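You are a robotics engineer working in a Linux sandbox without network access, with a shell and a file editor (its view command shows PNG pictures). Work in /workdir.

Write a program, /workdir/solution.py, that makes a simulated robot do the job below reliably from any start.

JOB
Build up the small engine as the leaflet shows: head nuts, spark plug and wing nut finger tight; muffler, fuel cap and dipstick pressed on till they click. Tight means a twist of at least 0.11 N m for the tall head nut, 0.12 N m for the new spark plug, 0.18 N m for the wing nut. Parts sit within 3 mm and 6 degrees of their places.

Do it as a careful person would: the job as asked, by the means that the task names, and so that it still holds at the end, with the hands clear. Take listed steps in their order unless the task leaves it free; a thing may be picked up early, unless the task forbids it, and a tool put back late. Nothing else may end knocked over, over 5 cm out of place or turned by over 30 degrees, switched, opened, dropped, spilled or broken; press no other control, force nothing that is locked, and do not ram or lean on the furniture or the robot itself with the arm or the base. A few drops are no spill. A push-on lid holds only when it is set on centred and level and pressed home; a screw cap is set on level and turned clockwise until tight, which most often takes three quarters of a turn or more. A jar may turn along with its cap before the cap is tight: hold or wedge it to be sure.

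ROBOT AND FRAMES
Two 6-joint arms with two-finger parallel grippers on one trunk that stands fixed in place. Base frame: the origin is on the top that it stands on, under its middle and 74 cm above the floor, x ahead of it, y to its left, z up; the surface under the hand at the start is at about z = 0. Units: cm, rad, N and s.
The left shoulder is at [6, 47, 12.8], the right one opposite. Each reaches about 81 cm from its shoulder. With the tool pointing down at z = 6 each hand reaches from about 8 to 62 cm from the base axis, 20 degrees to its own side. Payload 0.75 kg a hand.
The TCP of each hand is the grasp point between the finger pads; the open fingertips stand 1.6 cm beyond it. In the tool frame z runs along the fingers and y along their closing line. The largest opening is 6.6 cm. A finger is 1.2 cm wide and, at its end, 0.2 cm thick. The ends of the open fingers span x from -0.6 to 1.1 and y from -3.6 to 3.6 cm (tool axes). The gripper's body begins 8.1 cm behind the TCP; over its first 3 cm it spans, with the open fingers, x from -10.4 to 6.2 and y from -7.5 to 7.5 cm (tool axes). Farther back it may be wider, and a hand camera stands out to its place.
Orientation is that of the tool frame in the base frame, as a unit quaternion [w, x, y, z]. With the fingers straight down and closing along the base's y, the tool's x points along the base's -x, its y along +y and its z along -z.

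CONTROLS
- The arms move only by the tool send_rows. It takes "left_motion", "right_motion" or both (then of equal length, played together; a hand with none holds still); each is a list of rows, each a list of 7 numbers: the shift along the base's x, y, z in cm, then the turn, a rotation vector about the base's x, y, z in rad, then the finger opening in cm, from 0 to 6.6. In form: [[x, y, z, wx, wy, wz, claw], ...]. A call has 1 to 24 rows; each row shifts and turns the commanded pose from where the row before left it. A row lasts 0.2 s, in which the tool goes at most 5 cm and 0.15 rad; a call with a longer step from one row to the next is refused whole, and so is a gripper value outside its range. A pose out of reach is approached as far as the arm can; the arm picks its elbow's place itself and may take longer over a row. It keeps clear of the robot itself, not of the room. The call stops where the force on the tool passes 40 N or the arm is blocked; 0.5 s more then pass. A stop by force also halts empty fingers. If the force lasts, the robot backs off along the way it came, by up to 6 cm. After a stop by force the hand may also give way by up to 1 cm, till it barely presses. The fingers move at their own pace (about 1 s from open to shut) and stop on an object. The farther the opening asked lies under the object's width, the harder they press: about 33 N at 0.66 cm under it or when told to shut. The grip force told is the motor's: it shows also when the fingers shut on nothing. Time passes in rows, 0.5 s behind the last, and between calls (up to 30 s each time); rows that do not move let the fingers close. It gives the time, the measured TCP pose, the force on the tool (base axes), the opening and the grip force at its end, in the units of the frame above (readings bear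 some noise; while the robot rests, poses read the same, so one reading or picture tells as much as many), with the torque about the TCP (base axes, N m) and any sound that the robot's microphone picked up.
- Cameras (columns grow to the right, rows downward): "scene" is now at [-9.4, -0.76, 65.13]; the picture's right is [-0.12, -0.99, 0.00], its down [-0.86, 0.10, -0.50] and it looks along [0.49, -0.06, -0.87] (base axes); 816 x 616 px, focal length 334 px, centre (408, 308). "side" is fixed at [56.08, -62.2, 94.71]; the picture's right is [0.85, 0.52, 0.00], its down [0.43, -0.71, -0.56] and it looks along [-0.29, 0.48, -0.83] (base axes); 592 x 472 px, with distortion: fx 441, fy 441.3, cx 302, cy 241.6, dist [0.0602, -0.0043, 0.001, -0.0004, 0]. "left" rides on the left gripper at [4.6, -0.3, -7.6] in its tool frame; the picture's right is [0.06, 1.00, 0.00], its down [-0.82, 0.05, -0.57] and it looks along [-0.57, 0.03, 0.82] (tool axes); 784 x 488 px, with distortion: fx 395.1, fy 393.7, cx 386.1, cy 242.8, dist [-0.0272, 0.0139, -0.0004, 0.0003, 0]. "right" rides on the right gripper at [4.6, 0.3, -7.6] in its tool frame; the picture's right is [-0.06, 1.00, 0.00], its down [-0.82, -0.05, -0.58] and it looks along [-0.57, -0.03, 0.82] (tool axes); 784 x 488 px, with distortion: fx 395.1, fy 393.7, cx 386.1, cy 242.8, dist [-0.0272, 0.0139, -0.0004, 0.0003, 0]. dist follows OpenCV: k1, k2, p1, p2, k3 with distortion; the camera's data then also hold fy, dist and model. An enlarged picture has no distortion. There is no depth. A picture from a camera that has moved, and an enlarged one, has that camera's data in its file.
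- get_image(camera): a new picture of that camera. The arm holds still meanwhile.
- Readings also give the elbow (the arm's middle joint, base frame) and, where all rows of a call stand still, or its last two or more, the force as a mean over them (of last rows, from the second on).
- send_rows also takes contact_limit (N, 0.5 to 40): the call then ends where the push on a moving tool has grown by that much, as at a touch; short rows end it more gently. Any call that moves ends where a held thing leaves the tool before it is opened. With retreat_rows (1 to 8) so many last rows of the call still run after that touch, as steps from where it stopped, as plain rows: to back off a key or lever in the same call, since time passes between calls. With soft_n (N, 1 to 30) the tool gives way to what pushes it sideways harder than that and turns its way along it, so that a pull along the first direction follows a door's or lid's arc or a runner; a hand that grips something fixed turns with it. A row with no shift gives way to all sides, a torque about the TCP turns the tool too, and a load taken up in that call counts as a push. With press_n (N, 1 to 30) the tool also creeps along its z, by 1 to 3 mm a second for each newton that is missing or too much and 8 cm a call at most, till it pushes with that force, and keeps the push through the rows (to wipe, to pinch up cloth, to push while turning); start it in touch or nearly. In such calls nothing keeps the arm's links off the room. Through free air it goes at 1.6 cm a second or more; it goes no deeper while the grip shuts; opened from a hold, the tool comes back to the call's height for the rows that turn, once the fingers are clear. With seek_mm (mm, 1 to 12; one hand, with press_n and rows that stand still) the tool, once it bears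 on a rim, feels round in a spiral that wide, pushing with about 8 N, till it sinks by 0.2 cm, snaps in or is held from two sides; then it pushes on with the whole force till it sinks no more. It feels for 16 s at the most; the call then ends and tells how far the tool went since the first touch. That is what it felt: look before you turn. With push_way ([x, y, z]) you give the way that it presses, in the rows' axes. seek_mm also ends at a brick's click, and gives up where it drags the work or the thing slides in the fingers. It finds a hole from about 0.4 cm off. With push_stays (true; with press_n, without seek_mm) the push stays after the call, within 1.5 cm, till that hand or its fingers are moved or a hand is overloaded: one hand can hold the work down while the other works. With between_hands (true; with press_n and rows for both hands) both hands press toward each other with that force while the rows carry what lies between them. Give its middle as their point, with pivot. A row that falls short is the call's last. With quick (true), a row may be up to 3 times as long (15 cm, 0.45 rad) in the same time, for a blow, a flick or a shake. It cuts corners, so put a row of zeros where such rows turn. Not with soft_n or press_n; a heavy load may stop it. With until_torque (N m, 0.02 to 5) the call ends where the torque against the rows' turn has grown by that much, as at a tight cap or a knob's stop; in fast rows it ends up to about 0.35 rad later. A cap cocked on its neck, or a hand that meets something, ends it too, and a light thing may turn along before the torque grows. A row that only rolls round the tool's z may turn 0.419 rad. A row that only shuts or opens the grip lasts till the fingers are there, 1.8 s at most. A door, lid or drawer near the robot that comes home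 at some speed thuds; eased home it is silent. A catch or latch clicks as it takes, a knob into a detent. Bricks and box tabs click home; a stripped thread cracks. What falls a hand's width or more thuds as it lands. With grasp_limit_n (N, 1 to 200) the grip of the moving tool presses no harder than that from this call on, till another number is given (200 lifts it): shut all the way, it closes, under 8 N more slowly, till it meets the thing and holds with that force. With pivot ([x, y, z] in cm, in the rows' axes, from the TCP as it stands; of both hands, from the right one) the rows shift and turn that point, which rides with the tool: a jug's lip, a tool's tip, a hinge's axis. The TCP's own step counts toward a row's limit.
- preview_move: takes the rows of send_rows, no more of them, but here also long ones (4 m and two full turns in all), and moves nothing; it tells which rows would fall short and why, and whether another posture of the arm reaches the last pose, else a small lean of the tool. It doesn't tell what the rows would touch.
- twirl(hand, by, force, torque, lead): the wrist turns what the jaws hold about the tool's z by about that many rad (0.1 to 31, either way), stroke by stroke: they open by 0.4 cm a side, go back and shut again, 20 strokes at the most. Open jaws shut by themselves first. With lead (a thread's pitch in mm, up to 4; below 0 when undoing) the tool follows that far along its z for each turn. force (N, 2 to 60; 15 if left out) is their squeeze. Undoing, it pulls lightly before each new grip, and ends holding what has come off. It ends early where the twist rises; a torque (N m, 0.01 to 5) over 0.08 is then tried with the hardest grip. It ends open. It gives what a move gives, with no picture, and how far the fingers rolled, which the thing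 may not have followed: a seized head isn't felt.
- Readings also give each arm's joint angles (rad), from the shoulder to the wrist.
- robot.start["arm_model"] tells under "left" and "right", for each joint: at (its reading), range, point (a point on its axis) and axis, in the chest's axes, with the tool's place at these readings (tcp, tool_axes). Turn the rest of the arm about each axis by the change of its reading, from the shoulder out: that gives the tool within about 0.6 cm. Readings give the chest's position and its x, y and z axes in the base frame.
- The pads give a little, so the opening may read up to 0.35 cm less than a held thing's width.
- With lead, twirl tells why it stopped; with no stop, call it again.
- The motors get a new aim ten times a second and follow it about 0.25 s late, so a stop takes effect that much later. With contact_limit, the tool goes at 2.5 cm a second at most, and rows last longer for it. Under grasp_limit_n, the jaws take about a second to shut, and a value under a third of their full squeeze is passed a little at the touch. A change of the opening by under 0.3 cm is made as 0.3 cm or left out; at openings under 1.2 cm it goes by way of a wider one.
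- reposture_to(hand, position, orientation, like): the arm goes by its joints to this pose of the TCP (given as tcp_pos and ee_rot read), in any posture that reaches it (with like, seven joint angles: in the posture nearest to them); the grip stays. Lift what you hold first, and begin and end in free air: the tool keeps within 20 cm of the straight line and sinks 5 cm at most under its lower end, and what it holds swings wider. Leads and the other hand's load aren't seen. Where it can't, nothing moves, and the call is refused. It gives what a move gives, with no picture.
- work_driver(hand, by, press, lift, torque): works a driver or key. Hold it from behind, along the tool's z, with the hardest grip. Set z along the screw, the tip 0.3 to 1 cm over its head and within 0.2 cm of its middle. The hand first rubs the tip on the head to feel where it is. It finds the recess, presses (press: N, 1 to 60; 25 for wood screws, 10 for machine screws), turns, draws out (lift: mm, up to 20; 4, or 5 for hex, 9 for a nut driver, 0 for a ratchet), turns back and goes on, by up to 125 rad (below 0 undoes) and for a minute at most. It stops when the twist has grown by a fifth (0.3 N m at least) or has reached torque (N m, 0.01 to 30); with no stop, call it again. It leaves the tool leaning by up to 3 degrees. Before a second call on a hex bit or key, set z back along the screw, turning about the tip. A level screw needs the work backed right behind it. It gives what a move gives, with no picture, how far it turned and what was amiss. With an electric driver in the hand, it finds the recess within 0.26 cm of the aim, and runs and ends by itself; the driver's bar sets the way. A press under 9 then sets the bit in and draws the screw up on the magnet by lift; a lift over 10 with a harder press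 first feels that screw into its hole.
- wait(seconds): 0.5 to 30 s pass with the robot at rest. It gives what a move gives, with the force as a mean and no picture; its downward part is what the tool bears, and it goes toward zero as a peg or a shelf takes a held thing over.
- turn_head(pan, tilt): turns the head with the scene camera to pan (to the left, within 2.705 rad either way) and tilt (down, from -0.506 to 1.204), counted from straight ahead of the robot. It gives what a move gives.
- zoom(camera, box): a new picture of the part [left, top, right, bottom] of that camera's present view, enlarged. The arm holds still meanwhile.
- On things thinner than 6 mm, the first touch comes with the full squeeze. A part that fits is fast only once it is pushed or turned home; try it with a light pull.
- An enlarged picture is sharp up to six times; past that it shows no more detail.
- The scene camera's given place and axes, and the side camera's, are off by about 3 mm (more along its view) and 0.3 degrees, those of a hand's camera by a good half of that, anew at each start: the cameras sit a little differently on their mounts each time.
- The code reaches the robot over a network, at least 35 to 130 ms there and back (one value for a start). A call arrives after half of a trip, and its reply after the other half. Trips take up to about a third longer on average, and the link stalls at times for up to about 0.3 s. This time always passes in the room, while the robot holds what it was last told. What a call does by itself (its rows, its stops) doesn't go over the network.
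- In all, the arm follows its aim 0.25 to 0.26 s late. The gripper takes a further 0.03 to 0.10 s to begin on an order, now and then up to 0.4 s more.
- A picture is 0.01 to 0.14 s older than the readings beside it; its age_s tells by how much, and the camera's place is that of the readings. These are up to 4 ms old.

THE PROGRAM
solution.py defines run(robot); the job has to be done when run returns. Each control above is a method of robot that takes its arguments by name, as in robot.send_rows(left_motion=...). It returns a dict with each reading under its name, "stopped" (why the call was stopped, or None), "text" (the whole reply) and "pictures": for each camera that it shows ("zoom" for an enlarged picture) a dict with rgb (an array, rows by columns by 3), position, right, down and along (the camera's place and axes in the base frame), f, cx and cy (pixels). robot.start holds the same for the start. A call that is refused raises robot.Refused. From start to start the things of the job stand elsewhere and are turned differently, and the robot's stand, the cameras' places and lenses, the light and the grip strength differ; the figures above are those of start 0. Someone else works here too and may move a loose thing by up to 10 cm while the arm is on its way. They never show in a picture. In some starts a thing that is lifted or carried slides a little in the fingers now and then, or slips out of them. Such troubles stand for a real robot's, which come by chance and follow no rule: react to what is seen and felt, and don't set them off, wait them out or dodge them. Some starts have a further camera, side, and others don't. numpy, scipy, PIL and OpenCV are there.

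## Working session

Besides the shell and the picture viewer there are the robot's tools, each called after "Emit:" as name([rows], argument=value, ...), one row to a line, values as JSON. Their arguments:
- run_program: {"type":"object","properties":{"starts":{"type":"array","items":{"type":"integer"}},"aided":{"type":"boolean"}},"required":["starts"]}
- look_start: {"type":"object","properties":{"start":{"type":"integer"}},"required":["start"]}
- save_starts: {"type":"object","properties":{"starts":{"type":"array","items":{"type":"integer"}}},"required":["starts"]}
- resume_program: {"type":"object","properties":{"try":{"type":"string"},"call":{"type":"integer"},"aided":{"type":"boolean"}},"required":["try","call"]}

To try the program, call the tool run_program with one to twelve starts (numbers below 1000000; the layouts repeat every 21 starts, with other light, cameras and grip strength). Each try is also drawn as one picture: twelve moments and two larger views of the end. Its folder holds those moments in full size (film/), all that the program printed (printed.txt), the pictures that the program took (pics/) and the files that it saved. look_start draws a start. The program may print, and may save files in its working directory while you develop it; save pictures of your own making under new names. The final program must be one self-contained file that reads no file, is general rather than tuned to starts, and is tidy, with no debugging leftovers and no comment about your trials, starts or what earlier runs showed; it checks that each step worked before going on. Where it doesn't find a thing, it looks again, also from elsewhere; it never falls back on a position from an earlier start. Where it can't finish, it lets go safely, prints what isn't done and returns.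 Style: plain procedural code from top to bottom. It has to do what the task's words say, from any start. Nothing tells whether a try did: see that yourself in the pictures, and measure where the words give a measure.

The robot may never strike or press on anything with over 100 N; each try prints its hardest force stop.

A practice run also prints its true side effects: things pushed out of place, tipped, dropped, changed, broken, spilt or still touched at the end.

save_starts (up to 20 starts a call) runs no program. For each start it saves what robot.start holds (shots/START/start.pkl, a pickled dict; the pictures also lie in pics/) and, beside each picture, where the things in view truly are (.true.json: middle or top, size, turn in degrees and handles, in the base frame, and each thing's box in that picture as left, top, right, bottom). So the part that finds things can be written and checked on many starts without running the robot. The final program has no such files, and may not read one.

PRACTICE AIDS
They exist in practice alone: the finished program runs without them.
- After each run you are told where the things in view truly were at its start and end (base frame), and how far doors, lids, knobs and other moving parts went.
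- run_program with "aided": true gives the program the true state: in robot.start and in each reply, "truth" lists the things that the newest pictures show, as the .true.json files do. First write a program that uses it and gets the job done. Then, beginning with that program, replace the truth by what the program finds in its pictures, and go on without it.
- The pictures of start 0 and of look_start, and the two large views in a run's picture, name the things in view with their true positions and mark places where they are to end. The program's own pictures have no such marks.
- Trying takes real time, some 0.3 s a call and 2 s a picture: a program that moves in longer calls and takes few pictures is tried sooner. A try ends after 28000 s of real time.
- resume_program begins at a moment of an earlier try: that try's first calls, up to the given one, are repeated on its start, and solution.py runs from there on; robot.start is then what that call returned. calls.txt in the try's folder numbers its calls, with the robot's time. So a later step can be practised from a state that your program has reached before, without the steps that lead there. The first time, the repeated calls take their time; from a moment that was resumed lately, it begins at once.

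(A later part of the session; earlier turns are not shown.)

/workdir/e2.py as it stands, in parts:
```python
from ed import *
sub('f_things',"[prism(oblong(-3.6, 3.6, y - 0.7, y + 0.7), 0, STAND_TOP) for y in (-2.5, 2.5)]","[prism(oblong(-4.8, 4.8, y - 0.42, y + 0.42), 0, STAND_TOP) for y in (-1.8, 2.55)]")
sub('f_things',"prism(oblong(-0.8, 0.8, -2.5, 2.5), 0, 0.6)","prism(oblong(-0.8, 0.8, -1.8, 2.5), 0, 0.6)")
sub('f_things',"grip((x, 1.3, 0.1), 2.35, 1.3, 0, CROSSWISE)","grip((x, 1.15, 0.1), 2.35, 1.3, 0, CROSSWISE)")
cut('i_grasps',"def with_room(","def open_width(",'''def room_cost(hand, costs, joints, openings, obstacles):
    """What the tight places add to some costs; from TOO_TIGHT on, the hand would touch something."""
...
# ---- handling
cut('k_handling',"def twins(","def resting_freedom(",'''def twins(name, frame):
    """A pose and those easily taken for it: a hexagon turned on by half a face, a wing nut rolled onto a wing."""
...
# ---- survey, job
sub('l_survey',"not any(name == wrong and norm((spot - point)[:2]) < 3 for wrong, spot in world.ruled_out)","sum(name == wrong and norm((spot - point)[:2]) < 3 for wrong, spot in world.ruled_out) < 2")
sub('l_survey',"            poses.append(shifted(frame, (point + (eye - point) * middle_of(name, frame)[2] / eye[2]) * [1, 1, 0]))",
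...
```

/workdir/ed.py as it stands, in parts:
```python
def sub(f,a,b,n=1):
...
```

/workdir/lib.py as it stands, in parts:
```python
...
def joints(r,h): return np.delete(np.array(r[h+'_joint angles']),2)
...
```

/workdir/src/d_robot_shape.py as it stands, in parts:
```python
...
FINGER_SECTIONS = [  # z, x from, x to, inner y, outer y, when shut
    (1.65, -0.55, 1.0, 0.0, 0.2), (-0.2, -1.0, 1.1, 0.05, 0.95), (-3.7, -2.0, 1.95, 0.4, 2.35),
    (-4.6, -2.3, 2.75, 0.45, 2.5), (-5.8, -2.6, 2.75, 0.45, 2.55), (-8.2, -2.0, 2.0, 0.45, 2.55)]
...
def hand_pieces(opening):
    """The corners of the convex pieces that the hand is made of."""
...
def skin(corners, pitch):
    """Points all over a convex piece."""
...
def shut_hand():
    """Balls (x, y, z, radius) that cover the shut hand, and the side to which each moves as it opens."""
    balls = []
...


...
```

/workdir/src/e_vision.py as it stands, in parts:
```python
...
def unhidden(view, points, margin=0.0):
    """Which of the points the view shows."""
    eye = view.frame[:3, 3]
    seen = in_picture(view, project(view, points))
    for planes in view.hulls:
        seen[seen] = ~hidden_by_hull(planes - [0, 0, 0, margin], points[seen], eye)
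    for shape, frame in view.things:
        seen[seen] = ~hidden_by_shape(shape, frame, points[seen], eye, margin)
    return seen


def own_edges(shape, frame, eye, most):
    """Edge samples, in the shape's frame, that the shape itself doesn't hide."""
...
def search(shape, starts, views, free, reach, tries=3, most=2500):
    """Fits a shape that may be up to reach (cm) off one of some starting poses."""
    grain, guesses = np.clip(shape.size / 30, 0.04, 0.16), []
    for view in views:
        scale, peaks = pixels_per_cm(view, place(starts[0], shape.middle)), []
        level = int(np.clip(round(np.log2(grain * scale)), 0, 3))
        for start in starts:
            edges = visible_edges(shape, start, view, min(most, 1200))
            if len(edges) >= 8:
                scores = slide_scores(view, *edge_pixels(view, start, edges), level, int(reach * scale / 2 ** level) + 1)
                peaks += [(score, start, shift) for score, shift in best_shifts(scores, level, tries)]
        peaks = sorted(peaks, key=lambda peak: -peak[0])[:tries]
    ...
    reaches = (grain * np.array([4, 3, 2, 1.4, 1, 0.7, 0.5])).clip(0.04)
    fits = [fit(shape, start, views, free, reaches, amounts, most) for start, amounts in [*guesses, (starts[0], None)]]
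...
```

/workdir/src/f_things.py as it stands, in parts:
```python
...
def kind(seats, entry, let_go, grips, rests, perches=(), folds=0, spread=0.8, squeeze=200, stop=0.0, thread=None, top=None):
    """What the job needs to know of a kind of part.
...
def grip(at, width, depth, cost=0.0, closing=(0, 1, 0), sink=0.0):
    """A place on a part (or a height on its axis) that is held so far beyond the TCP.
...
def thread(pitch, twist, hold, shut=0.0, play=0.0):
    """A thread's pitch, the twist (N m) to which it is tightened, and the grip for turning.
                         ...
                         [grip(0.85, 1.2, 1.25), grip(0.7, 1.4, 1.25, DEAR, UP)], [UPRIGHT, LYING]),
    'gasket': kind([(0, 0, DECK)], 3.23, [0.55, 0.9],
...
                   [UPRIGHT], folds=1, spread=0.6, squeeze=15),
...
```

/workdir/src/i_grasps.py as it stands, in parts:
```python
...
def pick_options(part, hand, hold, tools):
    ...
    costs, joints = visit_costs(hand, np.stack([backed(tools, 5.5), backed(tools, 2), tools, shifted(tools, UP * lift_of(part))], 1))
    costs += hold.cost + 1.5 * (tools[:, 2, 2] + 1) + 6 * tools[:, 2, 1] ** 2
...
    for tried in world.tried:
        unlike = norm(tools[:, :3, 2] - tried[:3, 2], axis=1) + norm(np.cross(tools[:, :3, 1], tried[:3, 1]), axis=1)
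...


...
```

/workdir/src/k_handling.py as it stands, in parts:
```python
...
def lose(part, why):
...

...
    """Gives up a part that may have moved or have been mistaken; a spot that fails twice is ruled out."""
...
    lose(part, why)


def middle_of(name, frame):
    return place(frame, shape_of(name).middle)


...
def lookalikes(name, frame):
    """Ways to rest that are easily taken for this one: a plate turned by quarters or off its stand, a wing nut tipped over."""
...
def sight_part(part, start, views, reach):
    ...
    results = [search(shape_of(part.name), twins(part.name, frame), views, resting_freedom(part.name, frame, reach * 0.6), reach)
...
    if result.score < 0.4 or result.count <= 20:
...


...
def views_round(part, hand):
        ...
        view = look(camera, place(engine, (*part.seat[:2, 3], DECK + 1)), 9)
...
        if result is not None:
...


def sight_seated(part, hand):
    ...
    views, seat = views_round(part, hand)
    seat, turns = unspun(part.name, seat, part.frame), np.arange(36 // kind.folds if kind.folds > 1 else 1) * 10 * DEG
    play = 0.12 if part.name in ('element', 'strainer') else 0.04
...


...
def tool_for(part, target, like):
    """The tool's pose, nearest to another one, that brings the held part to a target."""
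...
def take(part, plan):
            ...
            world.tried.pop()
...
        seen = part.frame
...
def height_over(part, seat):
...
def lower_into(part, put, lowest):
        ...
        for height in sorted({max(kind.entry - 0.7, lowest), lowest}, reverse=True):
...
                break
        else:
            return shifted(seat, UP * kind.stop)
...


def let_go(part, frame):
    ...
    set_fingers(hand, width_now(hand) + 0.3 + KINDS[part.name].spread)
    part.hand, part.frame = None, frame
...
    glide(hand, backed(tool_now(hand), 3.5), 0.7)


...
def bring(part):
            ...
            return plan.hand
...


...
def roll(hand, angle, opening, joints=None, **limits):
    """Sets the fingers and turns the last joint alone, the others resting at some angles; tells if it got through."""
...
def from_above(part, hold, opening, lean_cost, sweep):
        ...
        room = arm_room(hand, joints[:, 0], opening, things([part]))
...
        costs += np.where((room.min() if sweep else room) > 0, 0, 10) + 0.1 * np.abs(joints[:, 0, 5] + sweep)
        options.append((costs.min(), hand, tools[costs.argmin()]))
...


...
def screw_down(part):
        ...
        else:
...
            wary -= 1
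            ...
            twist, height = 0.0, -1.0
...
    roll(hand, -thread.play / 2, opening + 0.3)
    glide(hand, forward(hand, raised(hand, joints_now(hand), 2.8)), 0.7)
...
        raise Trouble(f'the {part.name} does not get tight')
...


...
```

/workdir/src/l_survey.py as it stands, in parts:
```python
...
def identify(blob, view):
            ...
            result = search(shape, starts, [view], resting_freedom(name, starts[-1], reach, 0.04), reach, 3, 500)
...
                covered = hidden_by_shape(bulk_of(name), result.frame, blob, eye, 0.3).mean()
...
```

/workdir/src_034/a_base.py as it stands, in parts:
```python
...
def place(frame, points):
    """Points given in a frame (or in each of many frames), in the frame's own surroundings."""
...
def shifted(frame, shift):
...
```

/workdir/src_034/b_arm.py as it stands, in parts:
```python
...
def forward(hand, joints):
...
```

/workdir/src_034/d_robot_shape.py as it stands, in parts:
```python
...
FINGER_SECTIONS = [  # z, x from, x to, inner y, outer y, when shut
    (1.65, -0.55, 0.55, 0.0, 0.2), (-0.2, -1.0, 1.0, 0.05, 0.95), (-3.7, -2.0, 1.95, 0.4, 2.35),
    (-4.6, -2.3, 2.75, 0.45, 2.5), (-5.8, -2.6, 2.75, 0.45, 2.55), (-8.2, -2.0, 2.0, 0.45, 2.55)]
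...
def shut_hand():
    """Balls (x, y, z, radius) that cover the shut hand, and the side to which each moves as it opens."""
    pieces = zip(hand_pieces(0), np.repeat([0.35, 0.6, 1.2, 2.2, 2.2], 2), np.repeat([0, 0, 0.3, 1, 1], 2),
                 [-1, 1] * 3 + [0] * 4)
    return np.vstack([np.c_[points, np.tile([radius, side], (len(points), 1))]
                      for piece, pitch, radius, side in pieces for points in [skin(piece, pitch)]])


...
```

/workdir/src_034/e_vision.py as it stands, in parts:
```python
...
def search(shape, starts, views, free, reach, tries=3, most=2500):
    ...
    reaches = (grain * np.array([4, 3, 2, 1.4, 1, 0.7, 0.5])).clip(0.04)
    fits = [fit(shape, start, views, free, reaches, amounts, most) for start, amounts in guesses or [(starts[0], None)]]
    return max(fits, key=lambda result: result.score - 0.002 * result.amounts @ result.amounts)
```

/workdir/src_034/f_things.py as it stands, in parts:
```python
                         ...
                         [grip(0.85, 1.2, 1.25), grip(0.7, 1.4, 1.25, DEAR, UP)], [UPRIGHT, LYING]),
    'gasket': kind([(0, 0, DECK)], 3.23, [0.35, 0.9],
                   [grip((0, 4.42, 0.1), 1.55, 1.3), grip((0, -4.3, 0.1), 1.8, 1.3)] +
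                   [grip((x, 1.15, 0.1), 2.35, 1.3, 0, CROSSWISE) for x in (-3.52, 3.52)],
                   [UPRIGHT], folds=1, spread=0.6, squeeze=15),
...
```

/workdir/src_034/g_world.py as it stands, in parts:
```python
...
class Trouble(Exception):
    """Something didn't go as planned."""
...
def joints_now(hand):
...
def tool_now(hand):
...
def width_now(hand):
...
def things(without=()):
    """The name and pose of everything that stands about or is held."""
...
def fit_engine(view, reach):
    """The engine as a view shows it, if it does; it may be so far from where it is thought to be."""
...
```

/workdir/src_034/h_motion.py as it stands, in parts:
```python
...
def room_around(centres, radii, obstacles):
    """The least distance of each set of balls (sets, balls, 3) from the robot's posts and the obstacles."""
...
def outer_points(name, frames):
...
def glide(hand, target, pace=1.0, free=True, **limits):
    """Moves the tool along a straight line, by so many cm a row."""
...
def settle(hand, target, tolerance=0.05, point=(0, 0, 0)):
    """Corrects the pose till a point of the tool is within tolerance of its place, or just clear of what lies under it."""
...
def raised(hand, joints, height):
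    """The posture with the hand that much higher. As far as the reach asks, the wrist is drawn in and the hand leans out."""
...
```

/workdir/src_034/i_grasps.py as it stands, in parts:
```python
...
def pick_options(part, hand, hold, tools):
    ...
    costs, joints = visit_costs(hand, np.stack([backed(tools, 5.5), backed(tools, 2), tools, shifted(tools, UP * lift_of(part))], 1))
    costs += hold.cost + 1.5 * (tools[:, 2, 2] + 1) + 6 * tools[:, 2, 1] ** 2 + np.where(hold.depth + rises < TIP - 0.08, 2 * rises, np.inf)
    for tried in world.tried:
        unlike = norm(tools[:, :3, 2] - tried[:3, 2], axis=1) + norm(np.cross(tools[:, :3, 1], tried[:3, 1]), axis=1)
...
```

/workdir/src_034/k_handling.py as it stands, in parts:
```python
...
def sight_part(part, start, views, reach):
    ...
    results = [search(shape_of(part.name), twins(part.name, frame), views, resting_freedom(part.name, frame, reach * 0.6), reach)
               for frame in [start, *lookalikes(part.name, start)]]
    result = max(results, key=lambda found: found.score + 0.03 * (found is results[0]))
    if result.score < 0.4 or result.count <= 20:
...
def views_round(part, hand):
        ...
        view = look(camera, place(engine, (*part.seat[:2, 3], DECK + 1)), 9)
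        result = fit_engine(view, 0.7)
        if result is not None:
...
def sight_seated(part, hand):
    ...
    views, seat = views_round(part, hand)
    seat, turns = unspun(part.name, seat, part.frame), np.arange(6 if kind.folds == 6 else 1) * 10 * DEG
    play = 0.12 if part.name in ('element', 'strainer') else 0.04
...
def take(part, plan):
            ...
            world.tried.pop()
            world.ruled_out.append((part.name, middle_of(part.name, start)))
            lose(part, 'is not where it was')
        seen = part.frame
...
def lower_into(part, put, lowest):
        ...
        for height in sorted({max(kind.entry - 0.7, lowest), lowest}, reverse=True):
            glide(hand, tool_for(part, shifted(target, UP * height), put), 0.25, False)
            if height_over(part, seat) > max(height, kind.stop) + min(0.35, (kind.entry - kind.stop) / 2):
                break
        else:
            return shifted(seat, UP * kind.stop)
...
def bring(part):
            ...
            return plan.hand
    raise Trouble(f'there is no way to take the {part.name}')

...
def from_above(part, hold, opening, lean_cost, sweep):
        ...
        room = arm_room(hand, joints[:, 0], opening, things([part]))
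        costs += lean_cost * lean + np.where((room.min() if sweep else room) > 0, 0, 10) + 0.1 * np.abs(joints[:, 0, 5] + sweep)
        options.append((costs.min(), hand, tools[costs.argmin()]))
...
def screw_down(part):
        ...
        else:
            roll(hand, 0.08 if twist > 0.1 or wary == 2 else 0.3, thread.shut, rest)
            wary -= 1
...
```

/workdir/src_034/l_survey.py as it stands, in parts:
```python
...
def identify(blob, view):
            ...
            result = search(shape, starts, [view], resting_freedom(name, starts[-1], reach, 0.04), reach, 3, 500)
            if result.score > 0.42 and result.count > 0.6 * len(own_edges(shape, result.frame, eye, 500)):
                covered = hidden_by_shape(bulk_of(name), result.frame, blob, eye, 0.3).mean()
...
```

Emit:
run_program(starts=[0,7])

```text
start 0: the program ran to its end; ended at 254 s after 178 calls; force stops 0; side effects: none; picture: runs/035_start0/film.png
truly, at the start (base frame, cm): intake valve middle [32.3, -14.5, 0.7], turned -75.0 degrees; exhaust valve middle [46.8, -5.1, 0.7], turned 37.0 degrees; dowel sleeve middle [34.8, 41.2, 0.7], turned -97.0 degrees; dowel sleeve middle [57.3, 13.1, 0.7], turned 85.0 degrees; copper head gasket middle [49.7, 26.7, 1.3], turned -80.0 degrees; cylinder head middle [18.5, 20.4, 1.5], turned -111.0 degrees; air cleaner pan middle [50.0, 5.9, 0.7], turned -89.0 degrees; pleated element middle [10.1, -0.3, 1.8], turned -158.0 degrees; air cleaner lid middle [20.8, -31.1, 0.6], turned -23.0 degrees; tank strainer middle [20.0, -0.8, 1.6], turned 99.0 degrees; tall head nut middle [7.6, -25.2, 0.9], turned -25.0 degrees; tall head nut middle [21.6, -46.8, 0.9], turned 80.0 degrees; tall head nut middle [27.5, -21.5,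 0.9], turned -105.0 degrees; tall head nut middle [16.9, -19.5, 0.9], turned -143.0 degrees; new spark plug middle [44.0, -32.8, 6.4], turned -96.0 degrees; wing nut middle [36.3, -42.3, 0.8], turned -38.0 degrees
truly, at the end (base frame, cm): intake valve middle [32.3, -14.5, 0.7], turned -75.0 degrees; exhaust valve middle [46.8, -5.1, 0.7], turned 37.0 degrees; dowel sleeve middle [34.8, 41.2, 0.7], turned -97.0 degrees; dowel sleeve middle [57.3, 13.1, 0.7], turned 85.0 degrees; copper head gasket middle [49.7, 26.7, 1.3], turned -80.0 degrees; cylinder head middle [18.5, 20.4, 1.5], turned -111.0 degrees; air cleaner pan middle [50.0, 5.9, 0.7], turned -89.0 degrees; pleated element middle [10.1, -0.3, 1.8], turned -158.0 degrees; air cleaner lid middle [20.8, -31.1, 0.6], turned -23.0 degrees; tank strainer middle [20.0, -0.8, 1.6], turned 99.0 degrees; tall head nut middle [7.6, -25.2, 0.9], turned -25.0 degrees; tall head nut middle [21.6, -46.8, 0.9], turned 80.0 degrees; tall head nut middle [27.5, -21.5, 0.9], turned -105.0 degrees; tall head nut middle [16.9, -19.5, 0.9], turned -143.0 degrees; new spark plug middle [44.0, -32.8, 6.4], turned -96.0 degrees; wing nut middle [36.3, -42.3, 0.8], turned -38.0 degrees
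left 0 x low 0.45 (4.3) -0.02 (2.8) -0.15 (12.6) -0.15 (19.6)
left 12 x low 0.46 (5.0) 0.02 (5.0) -0.06 (13.2) -0.08 (25.4)
left 24 x low 0.44 (4.6) 0.02 (7.6) 0.0 (19.8) -0.01 (31.6)
left 0 -x low 0.43 (4.1) 0.07 (1.8) -0.14 (10.1) -0.15 (17.8)
left 12 -x low 0.44 (4.6) 0.02 (2.5) -0.21 (9.0) -0.23 (20.3)
left 24 -x low 0.42 (4.2) 0.04 (4.5) -0.28 (10.8) -0.29 (22.5)
right 0 x low 0.48 (3.0) 0.11 (4.0) 0.01 (12.3) 0.01 (18.9)
right 12 x low 0.47 (3.2) 0.11 (7.4) 0.11 (18.1) 0.1 (25.4)
right 24 x low 0.48 (4.0) 0.19 (11.7) 0.18 (20.9) 0.19 (32.2)
right 0 -x low 0.37 (3.8) 0.04 (7.1) 0.03 (13.6) 0.04 (21.0)
right 12 -x low 0.33 (3.7) 0.0 (3.0) -0.02 (15.8) -0.03 (25.7)
right 24 -x low 0.5 (4.3) 0.07 (3.8) -0.07 (15.4) -0.07 (25.7)

start 7: the program ran to its end; ended at 274 s after 182 calls; force stops 0; side effects: none; picture: runs/035_start7/film.png
truly, at the start (base frame, cm): intake valve middle [23.4, -17.6, 0.7], turned 171.0 degrees; exhaust valve middle [16.2, -31.2, 0.7], turned 114.0 degrees; dowel sleeve middle [22.2, 38.4, 0.7], turned -106.0 degrees; dowel sleeve middle [45.7, 21.0, 0.7], turned 84.0 degrees; copper head gasket middle [51.3, 30.1, 1.3], turned -79.0 degrees; cylinder head middle [29.8, 26.5, 1.5], turned 40.0 degrees; air cleaner pan middle [53.4, 7.6, 0.7], turned -50.0 degrees; pleated element middle [51.8, -1.6, 1.8], turned -86.0 degrees; air cleaner lid middle [10.3, -18.6, 0.6], turned -50.0 degrees; tank strainer middle [43.3, 40.8, 1.6], turned 179.0 degrees; tall head nut middle [25.5, -33.8, 0.9], turned -103.0 degrees; tall head nut middle [45.2, -2.2, 0.9], turned -62.0 degrees; tall head nut middle [44.9, -43.0, 0.9], turned 172.0 degrees; tall head nut middle [38.7, -44.5, 0.9], turned -69.0 degrees; new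 spark plug middle [35.4, -26.2, 6.4], turned -74.0 degrees; wing nut middle [29.9, -44.7, 0.8], turned 1.0 degrees
truly, at the end (base frame, cm): intake valve middle [23.4, -17.6, 0.7], turned 171.0 degrees; exhaust valve middle [16.2, -31.2, 0.7], turned 114.0 degrees; dowel sleeve middle [22.2, 38.4, 0.7], turned -106.0 degrees; dowel sleeve middle [45.7, 21.0, 0.7], turned 84.0 degrees; copper head gasket middle [51.3, 30.1, 1.3], turned -79.0 degrees; cylinder head middle [29.8, 26.5, 1.5], turned 40.0 degrees; air cleaner pan middle [53.4, 7.6, 0.7], turned -50.0 degrees; pleated element middle [51.8, -1.6, 1.8], turned -86.0 degrees; air cleaner lid middle [10.3, -18.6, 0.6], turned -50.0 degrees; tank strainer middle [43.3, 40.8, 1.6], turned 179.0 degrees; tall head nut middle [25.5, -33.8, 0.9], turned -103.0 degrees; tall head nut middle [45.2, -2.2, 0.9], turned -62.0 degrees; tall head nut middle [44.9, -43.0, 0.9], turned 172.0 degrees; tall head nut middle [38.7, -44.5, 0.9], turned -69.0 degrees; new spark plug middle [35.4, -26.2, 6.4], turned -74.0 degrees; wing nut middle [29.9, -44.7, 0.8], turned 1.0 degrees
left 0 x low 0.41 (3.6) -0.04 (1.9) -0.13 (12.0) -0.13 (16.3)
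left 12 x low 0.3 (4.2) 0.06 (3.4) -0.03 (10.0) -0.04 (24.4)
left 24 x low 0.44 (5.1) 0.06 (6.4) 0.05 (18.4) 0.02 (30.6)
left 0 -x low 0.53 (3.5) 0.12 (3.3) -0.13 (10.0) -0.13 (17.3)
left 12 -x low 0.45 (4.3) 0.06 (4.8) -0.13 (10.3) -0.15 (18.5)
left 24 -x low 0.56 (4.5) 0.08 (3.6) -0.21 (9.9) -0.23 (20.9)
right 0 x low 0.46 (4.3) 0.01 (4.2) 0.01 (12.9) 0.01 (19.0)
right 12 x low 0.27 (4.1) 0.09 (7.0) 0.08 (18.1) 0.08 (25.9)
right 24 x low 0.57 (4.3) 0.19 (9.1) 0.18 (18.2) 0.18 (32.0)
right 0 -x low 0.36 (2.8) -0.0 (7.4) -0.0 (11.3) -0.0 (19.3)
right 12 -x low 0.46 (4.0) 0.0 (4.3) -0.04 (14.4) -0.04 (21.5)
right 24 -x low 0.37 (2.9) 0.03 (4.2) -0.1 (14.1) -0.1 (22.2)
```

```bash
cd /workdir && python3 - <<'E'
from ed import *
sub('d_robot_shape',"(1.65, -0.55, 0.55, 0.0, 0.2), (-0.2, -1.0, 1.0, 0.05, 0.95),","(1.65, -0.55, 1.0, 0.0, 0.2), (-0.2, -1.0, 1.1, 0.05, 0.95),")
sub('d_robot_shape',"""    pieces = zip(hand_pieces(0), np.repeat([0.35, 0.6, 1.2, 2.2, 2.2], 2), np.repeat([0, 0, 0.3, 1, 1], 2),
                 [-1, 1] * 3 + [0] * 4)
    return np.vstack([np.c_[points, np.tile([radius, side], (len(points), 1))]
                      for piece, pitch, radius, side in pieces for points in [skin(piece, pitch)]])
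""","""    balls = []
    for piece, pitch, side in zip(hand_pieces(0), np.repeat([0.35, 0.6, 1.0, 2.2, 2.2], 2), [-1, 1] * 3 + [0] * 4):
        points = skin(piece, pitch)
        radii = np.interp(-points[:, 2], [0.5, 4], [0, 0.45]) if side else np.ones(len(points))
        balls.append(np.c_[points, radii, np.full(len(points), side)])
    return np.vstack(balls)
""")
sub('d_robot_shape',"- [0, 0, 0, margin]\n\n\n\n\n","- [0, 0, 0, margin]\n\n\n")
sub('i_grasps',"""    costs += hold.cost + 1.5 * (tools[:, 2, 2] + 1) + 6 * tools[:, 2, 1] ** 2 + np.where(hold.depth + rises < TIP - 0.08, 2 * rises, np.inf)
""","""    costs += hold.cost + 1.5 * (tools[:, 2, 2] + 1) + 6 * tools[:, 2, 1] ** 2
    costs += np.where(hold.depth - rises * tools[:, 2, 2] < TIP - 0.08, 1.5 * rises, np.inf)
""")
sub('f_things',"""3.23, [0.35, 0.9],
                   [grip((0, 4.42, 0.1), 1.55, 1.3), grip((0, -4.3, 0.1), 1.8, 1.3)] +
                   [grip((x, 1.15, 0.1), 2.35, 1.3, 0, CROSSWISE) for x in (-3.52, 3.52)],""","""3.23, [0.55, 0.9],
                   [grip((0, -4.3, 0.1), 1.8, 1.35)] + [grip((x, -0.2, 0.1), 3.0, 1.35, 0, CROSSWISE) for x in (-3.2, 3.2)],""")
sub('k_handling',"""               for frame in [start, *lookalikes(part.name, start)]]
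    result = max(results, key=lambda found: found.score + 0.03 * (found is results[0]))""","""               for frame in [start] + lookalikes(part.name, start) * (not part.seated)]
    result = max(results, key=lambda found: found.score * (found.count > 0.5 * results[0].count) + 0.03 * (found is results[0]))""")
sub('e_vision',"for start, amounts in guesses or [(starts[0], None)]]","for start, amounts in [*guesses, (starts[0], None)]]")
sub('e_vision',"""    return max(fits, key=lambda result: result.score - 0.002 * result.amounts @ result.amounts)""","""    enough = 0.5 * max(result.count for result in fits)
    return max(fits, key=lambda result: result.score * (result.count >= enough) - 0.002 * result.amounts @ result.amounts)""")
sub('k_handling',"result = fit_engine(view, 0.7)","result = fit_engine(view, 0.25)")
sub('k_handling',"np.arange(6 if kind.folds == 6 else 1) * 10 * DEG","np.arange(36 // kind.folds if kind.folds > 1 else 1) * 10 * DEG")
sub('k_handling',"""            glide(hand, tool_for(part, shifted(target, UP * height), put), 0.25, False)
            if height_over(part, seat) > max(height, kind.stop) + min(0.35, (kind.entry - kind.stop) / 2):
                break
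""","""            goal, foot = tool_for(part, shifted(target, UP * height), put), part.in_hand[:3, 3]
            highest = max(height, kind.stop) + min(0.35, (kind.entry - kind.stop) / 2)
            glide(hand, goal, 0.25, False)
            if height_over(part, seat) > highest or kind.folds == 1 and norm((place(tool_now(hand), foot) - place(goal, foot))[:2]) > 0.1:
                settle(hand, goal, 0.12, foot)
            if height_over(part, seat) > highest:
                break
""")
sub('k_handling',"""    part.hand, part.frame = None, frame
    glide(""","""    part.hand, part.frame = None, frame
    if width_now(hand) < world.arms[hand].opening - 0.4:  # a finger has caught on something
        glide(hand, shifted(tool_now(hand), UP * 0.7), 0.15, False)
    glide(""")
sub('k_handling',"""    raise Trouble(f'there is no way to take the {part.name}')""","""    doubt(part, 'cannot be taken')""")
sub('k_handling',"""            world.ruled_out.append((part.name, middle_of(part.name, start)))
            lose(part, 'is not where it was')""","""            doubt(part, 'is not where it was')""")
sub('k_handling',"""def middle_of(name, frame):""","""def doubt(part, why):
    \"\"\"Gives up a part that may have moved or have been mistaken; a spot that fails twice is ruled out.\"\"\"
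    world.ruled_out.append((part.name, middle_of(part.name, part.frame)))
    lose(part, why)


def middle_of(name, frame):""")
sub('k_handling',"""        costs += lean_cost * lean + np.where(""","""        costs += lean_cost * lean * (1 + 6 * lean) + 12 * (0.58 - joints[:, 0, 2]).clip(0)
        costs += np.where(""")
sub('k_handling',"""            roll(hand, 0.08 if twist > 0.1 or wary == 2 else 0.3, thread.shut, rest)""","""            roll(hand, 0.08 if twist > 0.1 or wary == 2 else 0.15 if thread.play else 0.3, thread.shut, rest)""")
sub('k_handling',"""    roll(hand, -thread.play / 2, opening + 0.3)
    glide(hand, forward(hand, raised(hand, joints_now(hand), 2.8)), 0.7)
    if twist < thread.twist:""","""    jammed = height > 0.2 or norm((place(tool_now(hand), UP) - place(tool, UP))[:2]) > 0.45
    roll(hand, -thread.play / 2, opening + 0.3)
    glide(hand, forward(hand, raised(hand, joints_now(hand), 2.8)), 0.7)
    if twist < thread.twist or jammed:""")
sub('l_survey',"""            if result.score > 0.42 and result.count > 0.6 * len(own_edges(shape, result.frame, eye, 500)):""","""            apart = room_around(outer_points(name, result.frame[None]), 0.0, [thing for thing in things() if thing[0] != 'stand' or name != 'gasket'])[0] > -0.2
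            if apart and result.score > 0.42 and result.count > 0.6 * len(own_edges(shape, result.frame, eye, 500)):""")
E
sed -i 's/if reach==0.7:/if view.camera=="scene" or "views_round"==sys._getframe(2).f_code.co_name:/' harness.py; cat plan_lib.py t_plan.py; grep -n "stand" src/l_survey.py
```

```text
from dev import *
RUNS={int(d.split('start')[1]):d for d in sorted(glob.glob('/workdir/runs/02[89]_start*')+glob.glob('/workdir/runs/03[01]_start*'))}
import dev
def cb(hand,joints,op):
    tool=forward(hand,joints); b=place(tool,hand_balls(3.0)[:,:3]); r=norm(b[...,:2]-SHOULDER[hand][:2],axis=-1)-hand_balls(3.0)[:,3]
    return norm(place(tool,[(0,3.2,-4),(0,-3.2,-4)])-SHOULDER[hand]*[1,1,0],axis=-1).min()>15.5
dev.clears_base=cb
def load(k):
    f=sorted(glob.glob(RUNS[k]+'/ck_*.pkl'),key=lambda f:int(f.split('_')[-1][:-4]))[0]
    vars(world).update(pickle.load(open(f,'rb')))
    if 'wing nut' in missing():
        n,F=[t for t in truth_parts(k) if t[0]=='wing nut'][0]
        d=[middle_of(p.name,p.frame)-middle_of(a,G) for p in world.parts for a,G in truth_parts(k) if a==p.name and norm(middle_of(p.name,p.frame)-middle_of(a,G))<2 and norm(middle_of(a,G)-middle_of(n,F))<25]
        world.parts.append(new_part(n,shifted(F,np.median(d,0)*[1,1,0])))
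STEPS=[(name,seat) for name,kind in KINDS.items() for seat in kind.seats]
def seat_it(part,seat): part.seat,part.seated,part.frame=seat,True,world.engine@seat
def why(part,more=()):
    obs=things([part])
    for hand in HANDS:
        bests=[]; n=0
        for g in [*grasps_of(part.name),*more]:
            P=pick_options(part,hand,g,pick_frames(part)@g.tool); ok=np.isfinite(P.costs); n+=ok.sum()
            if ok.any():
                r=arm_room(hand,P.joints[ok].reshape(-1,6),open_width(g),obs).reshape(ok.sum(),-1); i=r.min(1).argmax()
                bests.append((r[i].min(),g,P.joints[ok][i,r[i].argmin()],r[i].argmin(),P.costs[ok][i],P.joints[ok][i]))
        for r,g,q,st,c,Q in sorted(bests,key=lambda b:-b[0])[:3]:
            e,w,T=arm_links(hand,q); B=hand_balls(open_width(g)); rows=[]
            for o in [None]+obs:
                rr=room_around(place(T,B[:,:3])[:,None],B[:,3:],[o] if o else []); i=rr.argmin()
                if o is None: base=rr[i]
                fr=room_around((w+(e-w)*np.linspace(0,.6,6)[:,None])[None],3.5,[o] if o else [])[0]
                if rr[i]<.3 and (o is None or rr[i]<base): rows.append((o[0] if o else 'post',round(rr[i],2),B[i,:3].round(1).tolist()))
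                if fr<.3: rows.append((o[0] if o else 'post','forearm',round(fr,2)))
            print('     ',hand,n,'reachable; room',round(r,2),'cost',round(c,2),'stage',st,'tilt',round(180-tilt(T)/DEG),'grip',g.at,'base',cb(hand,Q,3),q,*rows)
def upto(k,name):
    load(k)
    for n,seat in STEPS:
        ps=[p for p in world.parts if p.name==n and not p.seated]
        if n==name: ps[0].seat=seat; return ps[0]
        seat_it(ps[0],seat)
from plan_lib import *
for k in map(int,sys.argv[1:]):
    load(k); print('start',k,'engine',world.engine[:2,3].round(1),flush=True)
    for name,seat in STEPS:
        t=time.time(); goals=goals_on_engine(name,seat); ps=[p for p in world.parts if p.name==name and not p.seated]
        plan,part=min(((plan_move(p,goals),p) for p in ps),key=lambda o:o[0].cost); part.seat=seat
        if plan.cost>4.0:
            first=plan_move(part,goals_on_table(part,goals),odd_grasps(part)); m=middle_of(name,part.frame)
            print(f'  {name} at {m[:2].round(1)} rel {(m-world.engine[:3,3])[:2].round(1)} direct {plan.cost:.1f} via {first.cost:.1f} ({time.time()-t:.0f}s)',flush=True)
        seat_it(part,seat)
80:    """Finds the parts that stand in the rack's holes."""
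105:            apart = room_around(outer_points(name, result.frame[None]), 0.0, [thing for thing in things() if thing[0] != 'stand' or name != 'gasket'])[0] > -0.2
115:        note_stand(world.parts[-1])
159:    """The leaflet stands in the arms' way, and its pictures aren't to be taken for parts."""
176:        world.furniture.pop('stand', None)
```

```bash
cd /workdir; ls; wc -l src/*; cat mk.sh; cat mk2.sh; cat build.py; cat t_plan.py
```

```text
__pycache__
an1.py
an2.py
an3.py
an4.py
arm1.py
arm2.py
build.py
cam.py
dev.py
devtruth.py
drift.py
e1.py
e2.py
ed.py
eng.pkl
eng.py
eng2.py
exy.json
exy.py
harness.py
lg
lib.py
ls1.py
m1.py
m_head.py
m_leaf.py
m_plug.py
m_three.py
mk.sh
mk2.sh
montage.py
offline.py
parts1.py
parts2.py
parts3.py
pfit.py
pics
plan_lib.py
rawlog.py
runs
selfB.pkl
sheet.py
shots
solution.py
src
src_025
src_031
src_032
src_034
start0
t_18.py
t_b.py
t_blob.py
t_blob2.py
t_blob3.py
t_c.py
t_cal.py
t_cal2.py
t_d.py
t_edge.py
t_eng.py
t_eng2.py
t_hard.py
t_leaf.py
t_look.py
t_nut.py
t_odd.py
t_or.py
t_plan.py
t_prev.py
t_prev2.py
t_prof.py
t_push.py
t_roll.py
t_roll2.py
t_see.py
t_self.py
t_st.py
t_st2.py
t_survey.py
t_tr.py
t_v.py
t_w2.py
t_w3.py
t_why.py
t_wing.py
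v
   102 src/a_base.py
    61 src/b_arm.py
   150 src/c_solids.py
    60 src/d_robot_shape.py
   242 src/e_vision.py
   188 src/f_things.py
   145 src/g_world.py
   264 src/h_motion.py
   204 src/i_grasps.py
    53 src/j_start.py
   364 src/k_handling.py
   191 src/l_survey.py
   117 src/m_job.py
  2141 total
#!/bin/bash
# mk.sh [until] | mk.sh RUN CALL from [until]
if [ $# -le 1 ]; then body="begin(Logged(robot)); persist(get_ready) and steps_from(0,${1:-19})"; else body="restore(robot,'/workdir/runs/$1/ck_$2.pkl'); steps_from($3,${4:-19})"; fi
cat > /workdir/solution.py <<F
import sys; sys.path.insert(0,'/workdir')
exec(open('/workdir/dev.py').read())
def job(robot): $body
def run(robot):
    instrument()
    guarded(lambda: job(robot))
F
#!/bin/bash
cat > /workdir/solution.py <<F
import sys; sys.path.insert(0,'/workdir')
exec(open('/workdir/dev.py').read())
W,N=('wing nut',),('head nut',2)
def job(robot): begin(Logged(robot)); persist(get_ready) and some($1)
def run(robot):
    instrument()
    guarded(lambda: job(robot))
F
"""Concatenates src into the self-contained program."""
import glob,re,sys
s=''.join(open(f).read().strip('\n')+'\n\n\n' for f in sorted(glob.glob('/workdir/src/*.py'))).rstrip()+'\n'
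s=re.sub(r'\n{4,}','\n\n\n',s)
open(sys.argv[1] if len(sys.argv)>1 else '/workdir/solution.py','w').write(s)
from plan_lib import *
for k in map(int,sys.argv[1:]):
    load(k); print('start',k,'engine',world.engine[:2,3].round(1),flush=True)
    for name,seat in STEPS:
        t=time.time(); goals=goals_on_engine(name,seat); ps=[p for p in world.parts if p.name==name and not p.seated]
        plan,part=min(((plan_move(p,goals),p) for p in ps),key=lambda o:o[0].cost); part.seat=seat
        if plan.cost>4.0:
            first=plan_move(part,goals_on_table(part,goals),odd_grasps(part)); m=middle_of(name,part.frame)
            print(f'  {name} at {m[:2].round(1)} rel {(m-world.engine[:3,3])[:2].round(1)} direct {plan.cost:.1f} via {first.cost:.1f} ({time.time()-t:.0f}s)',flush=True)
        seat_it(part,seat)
```

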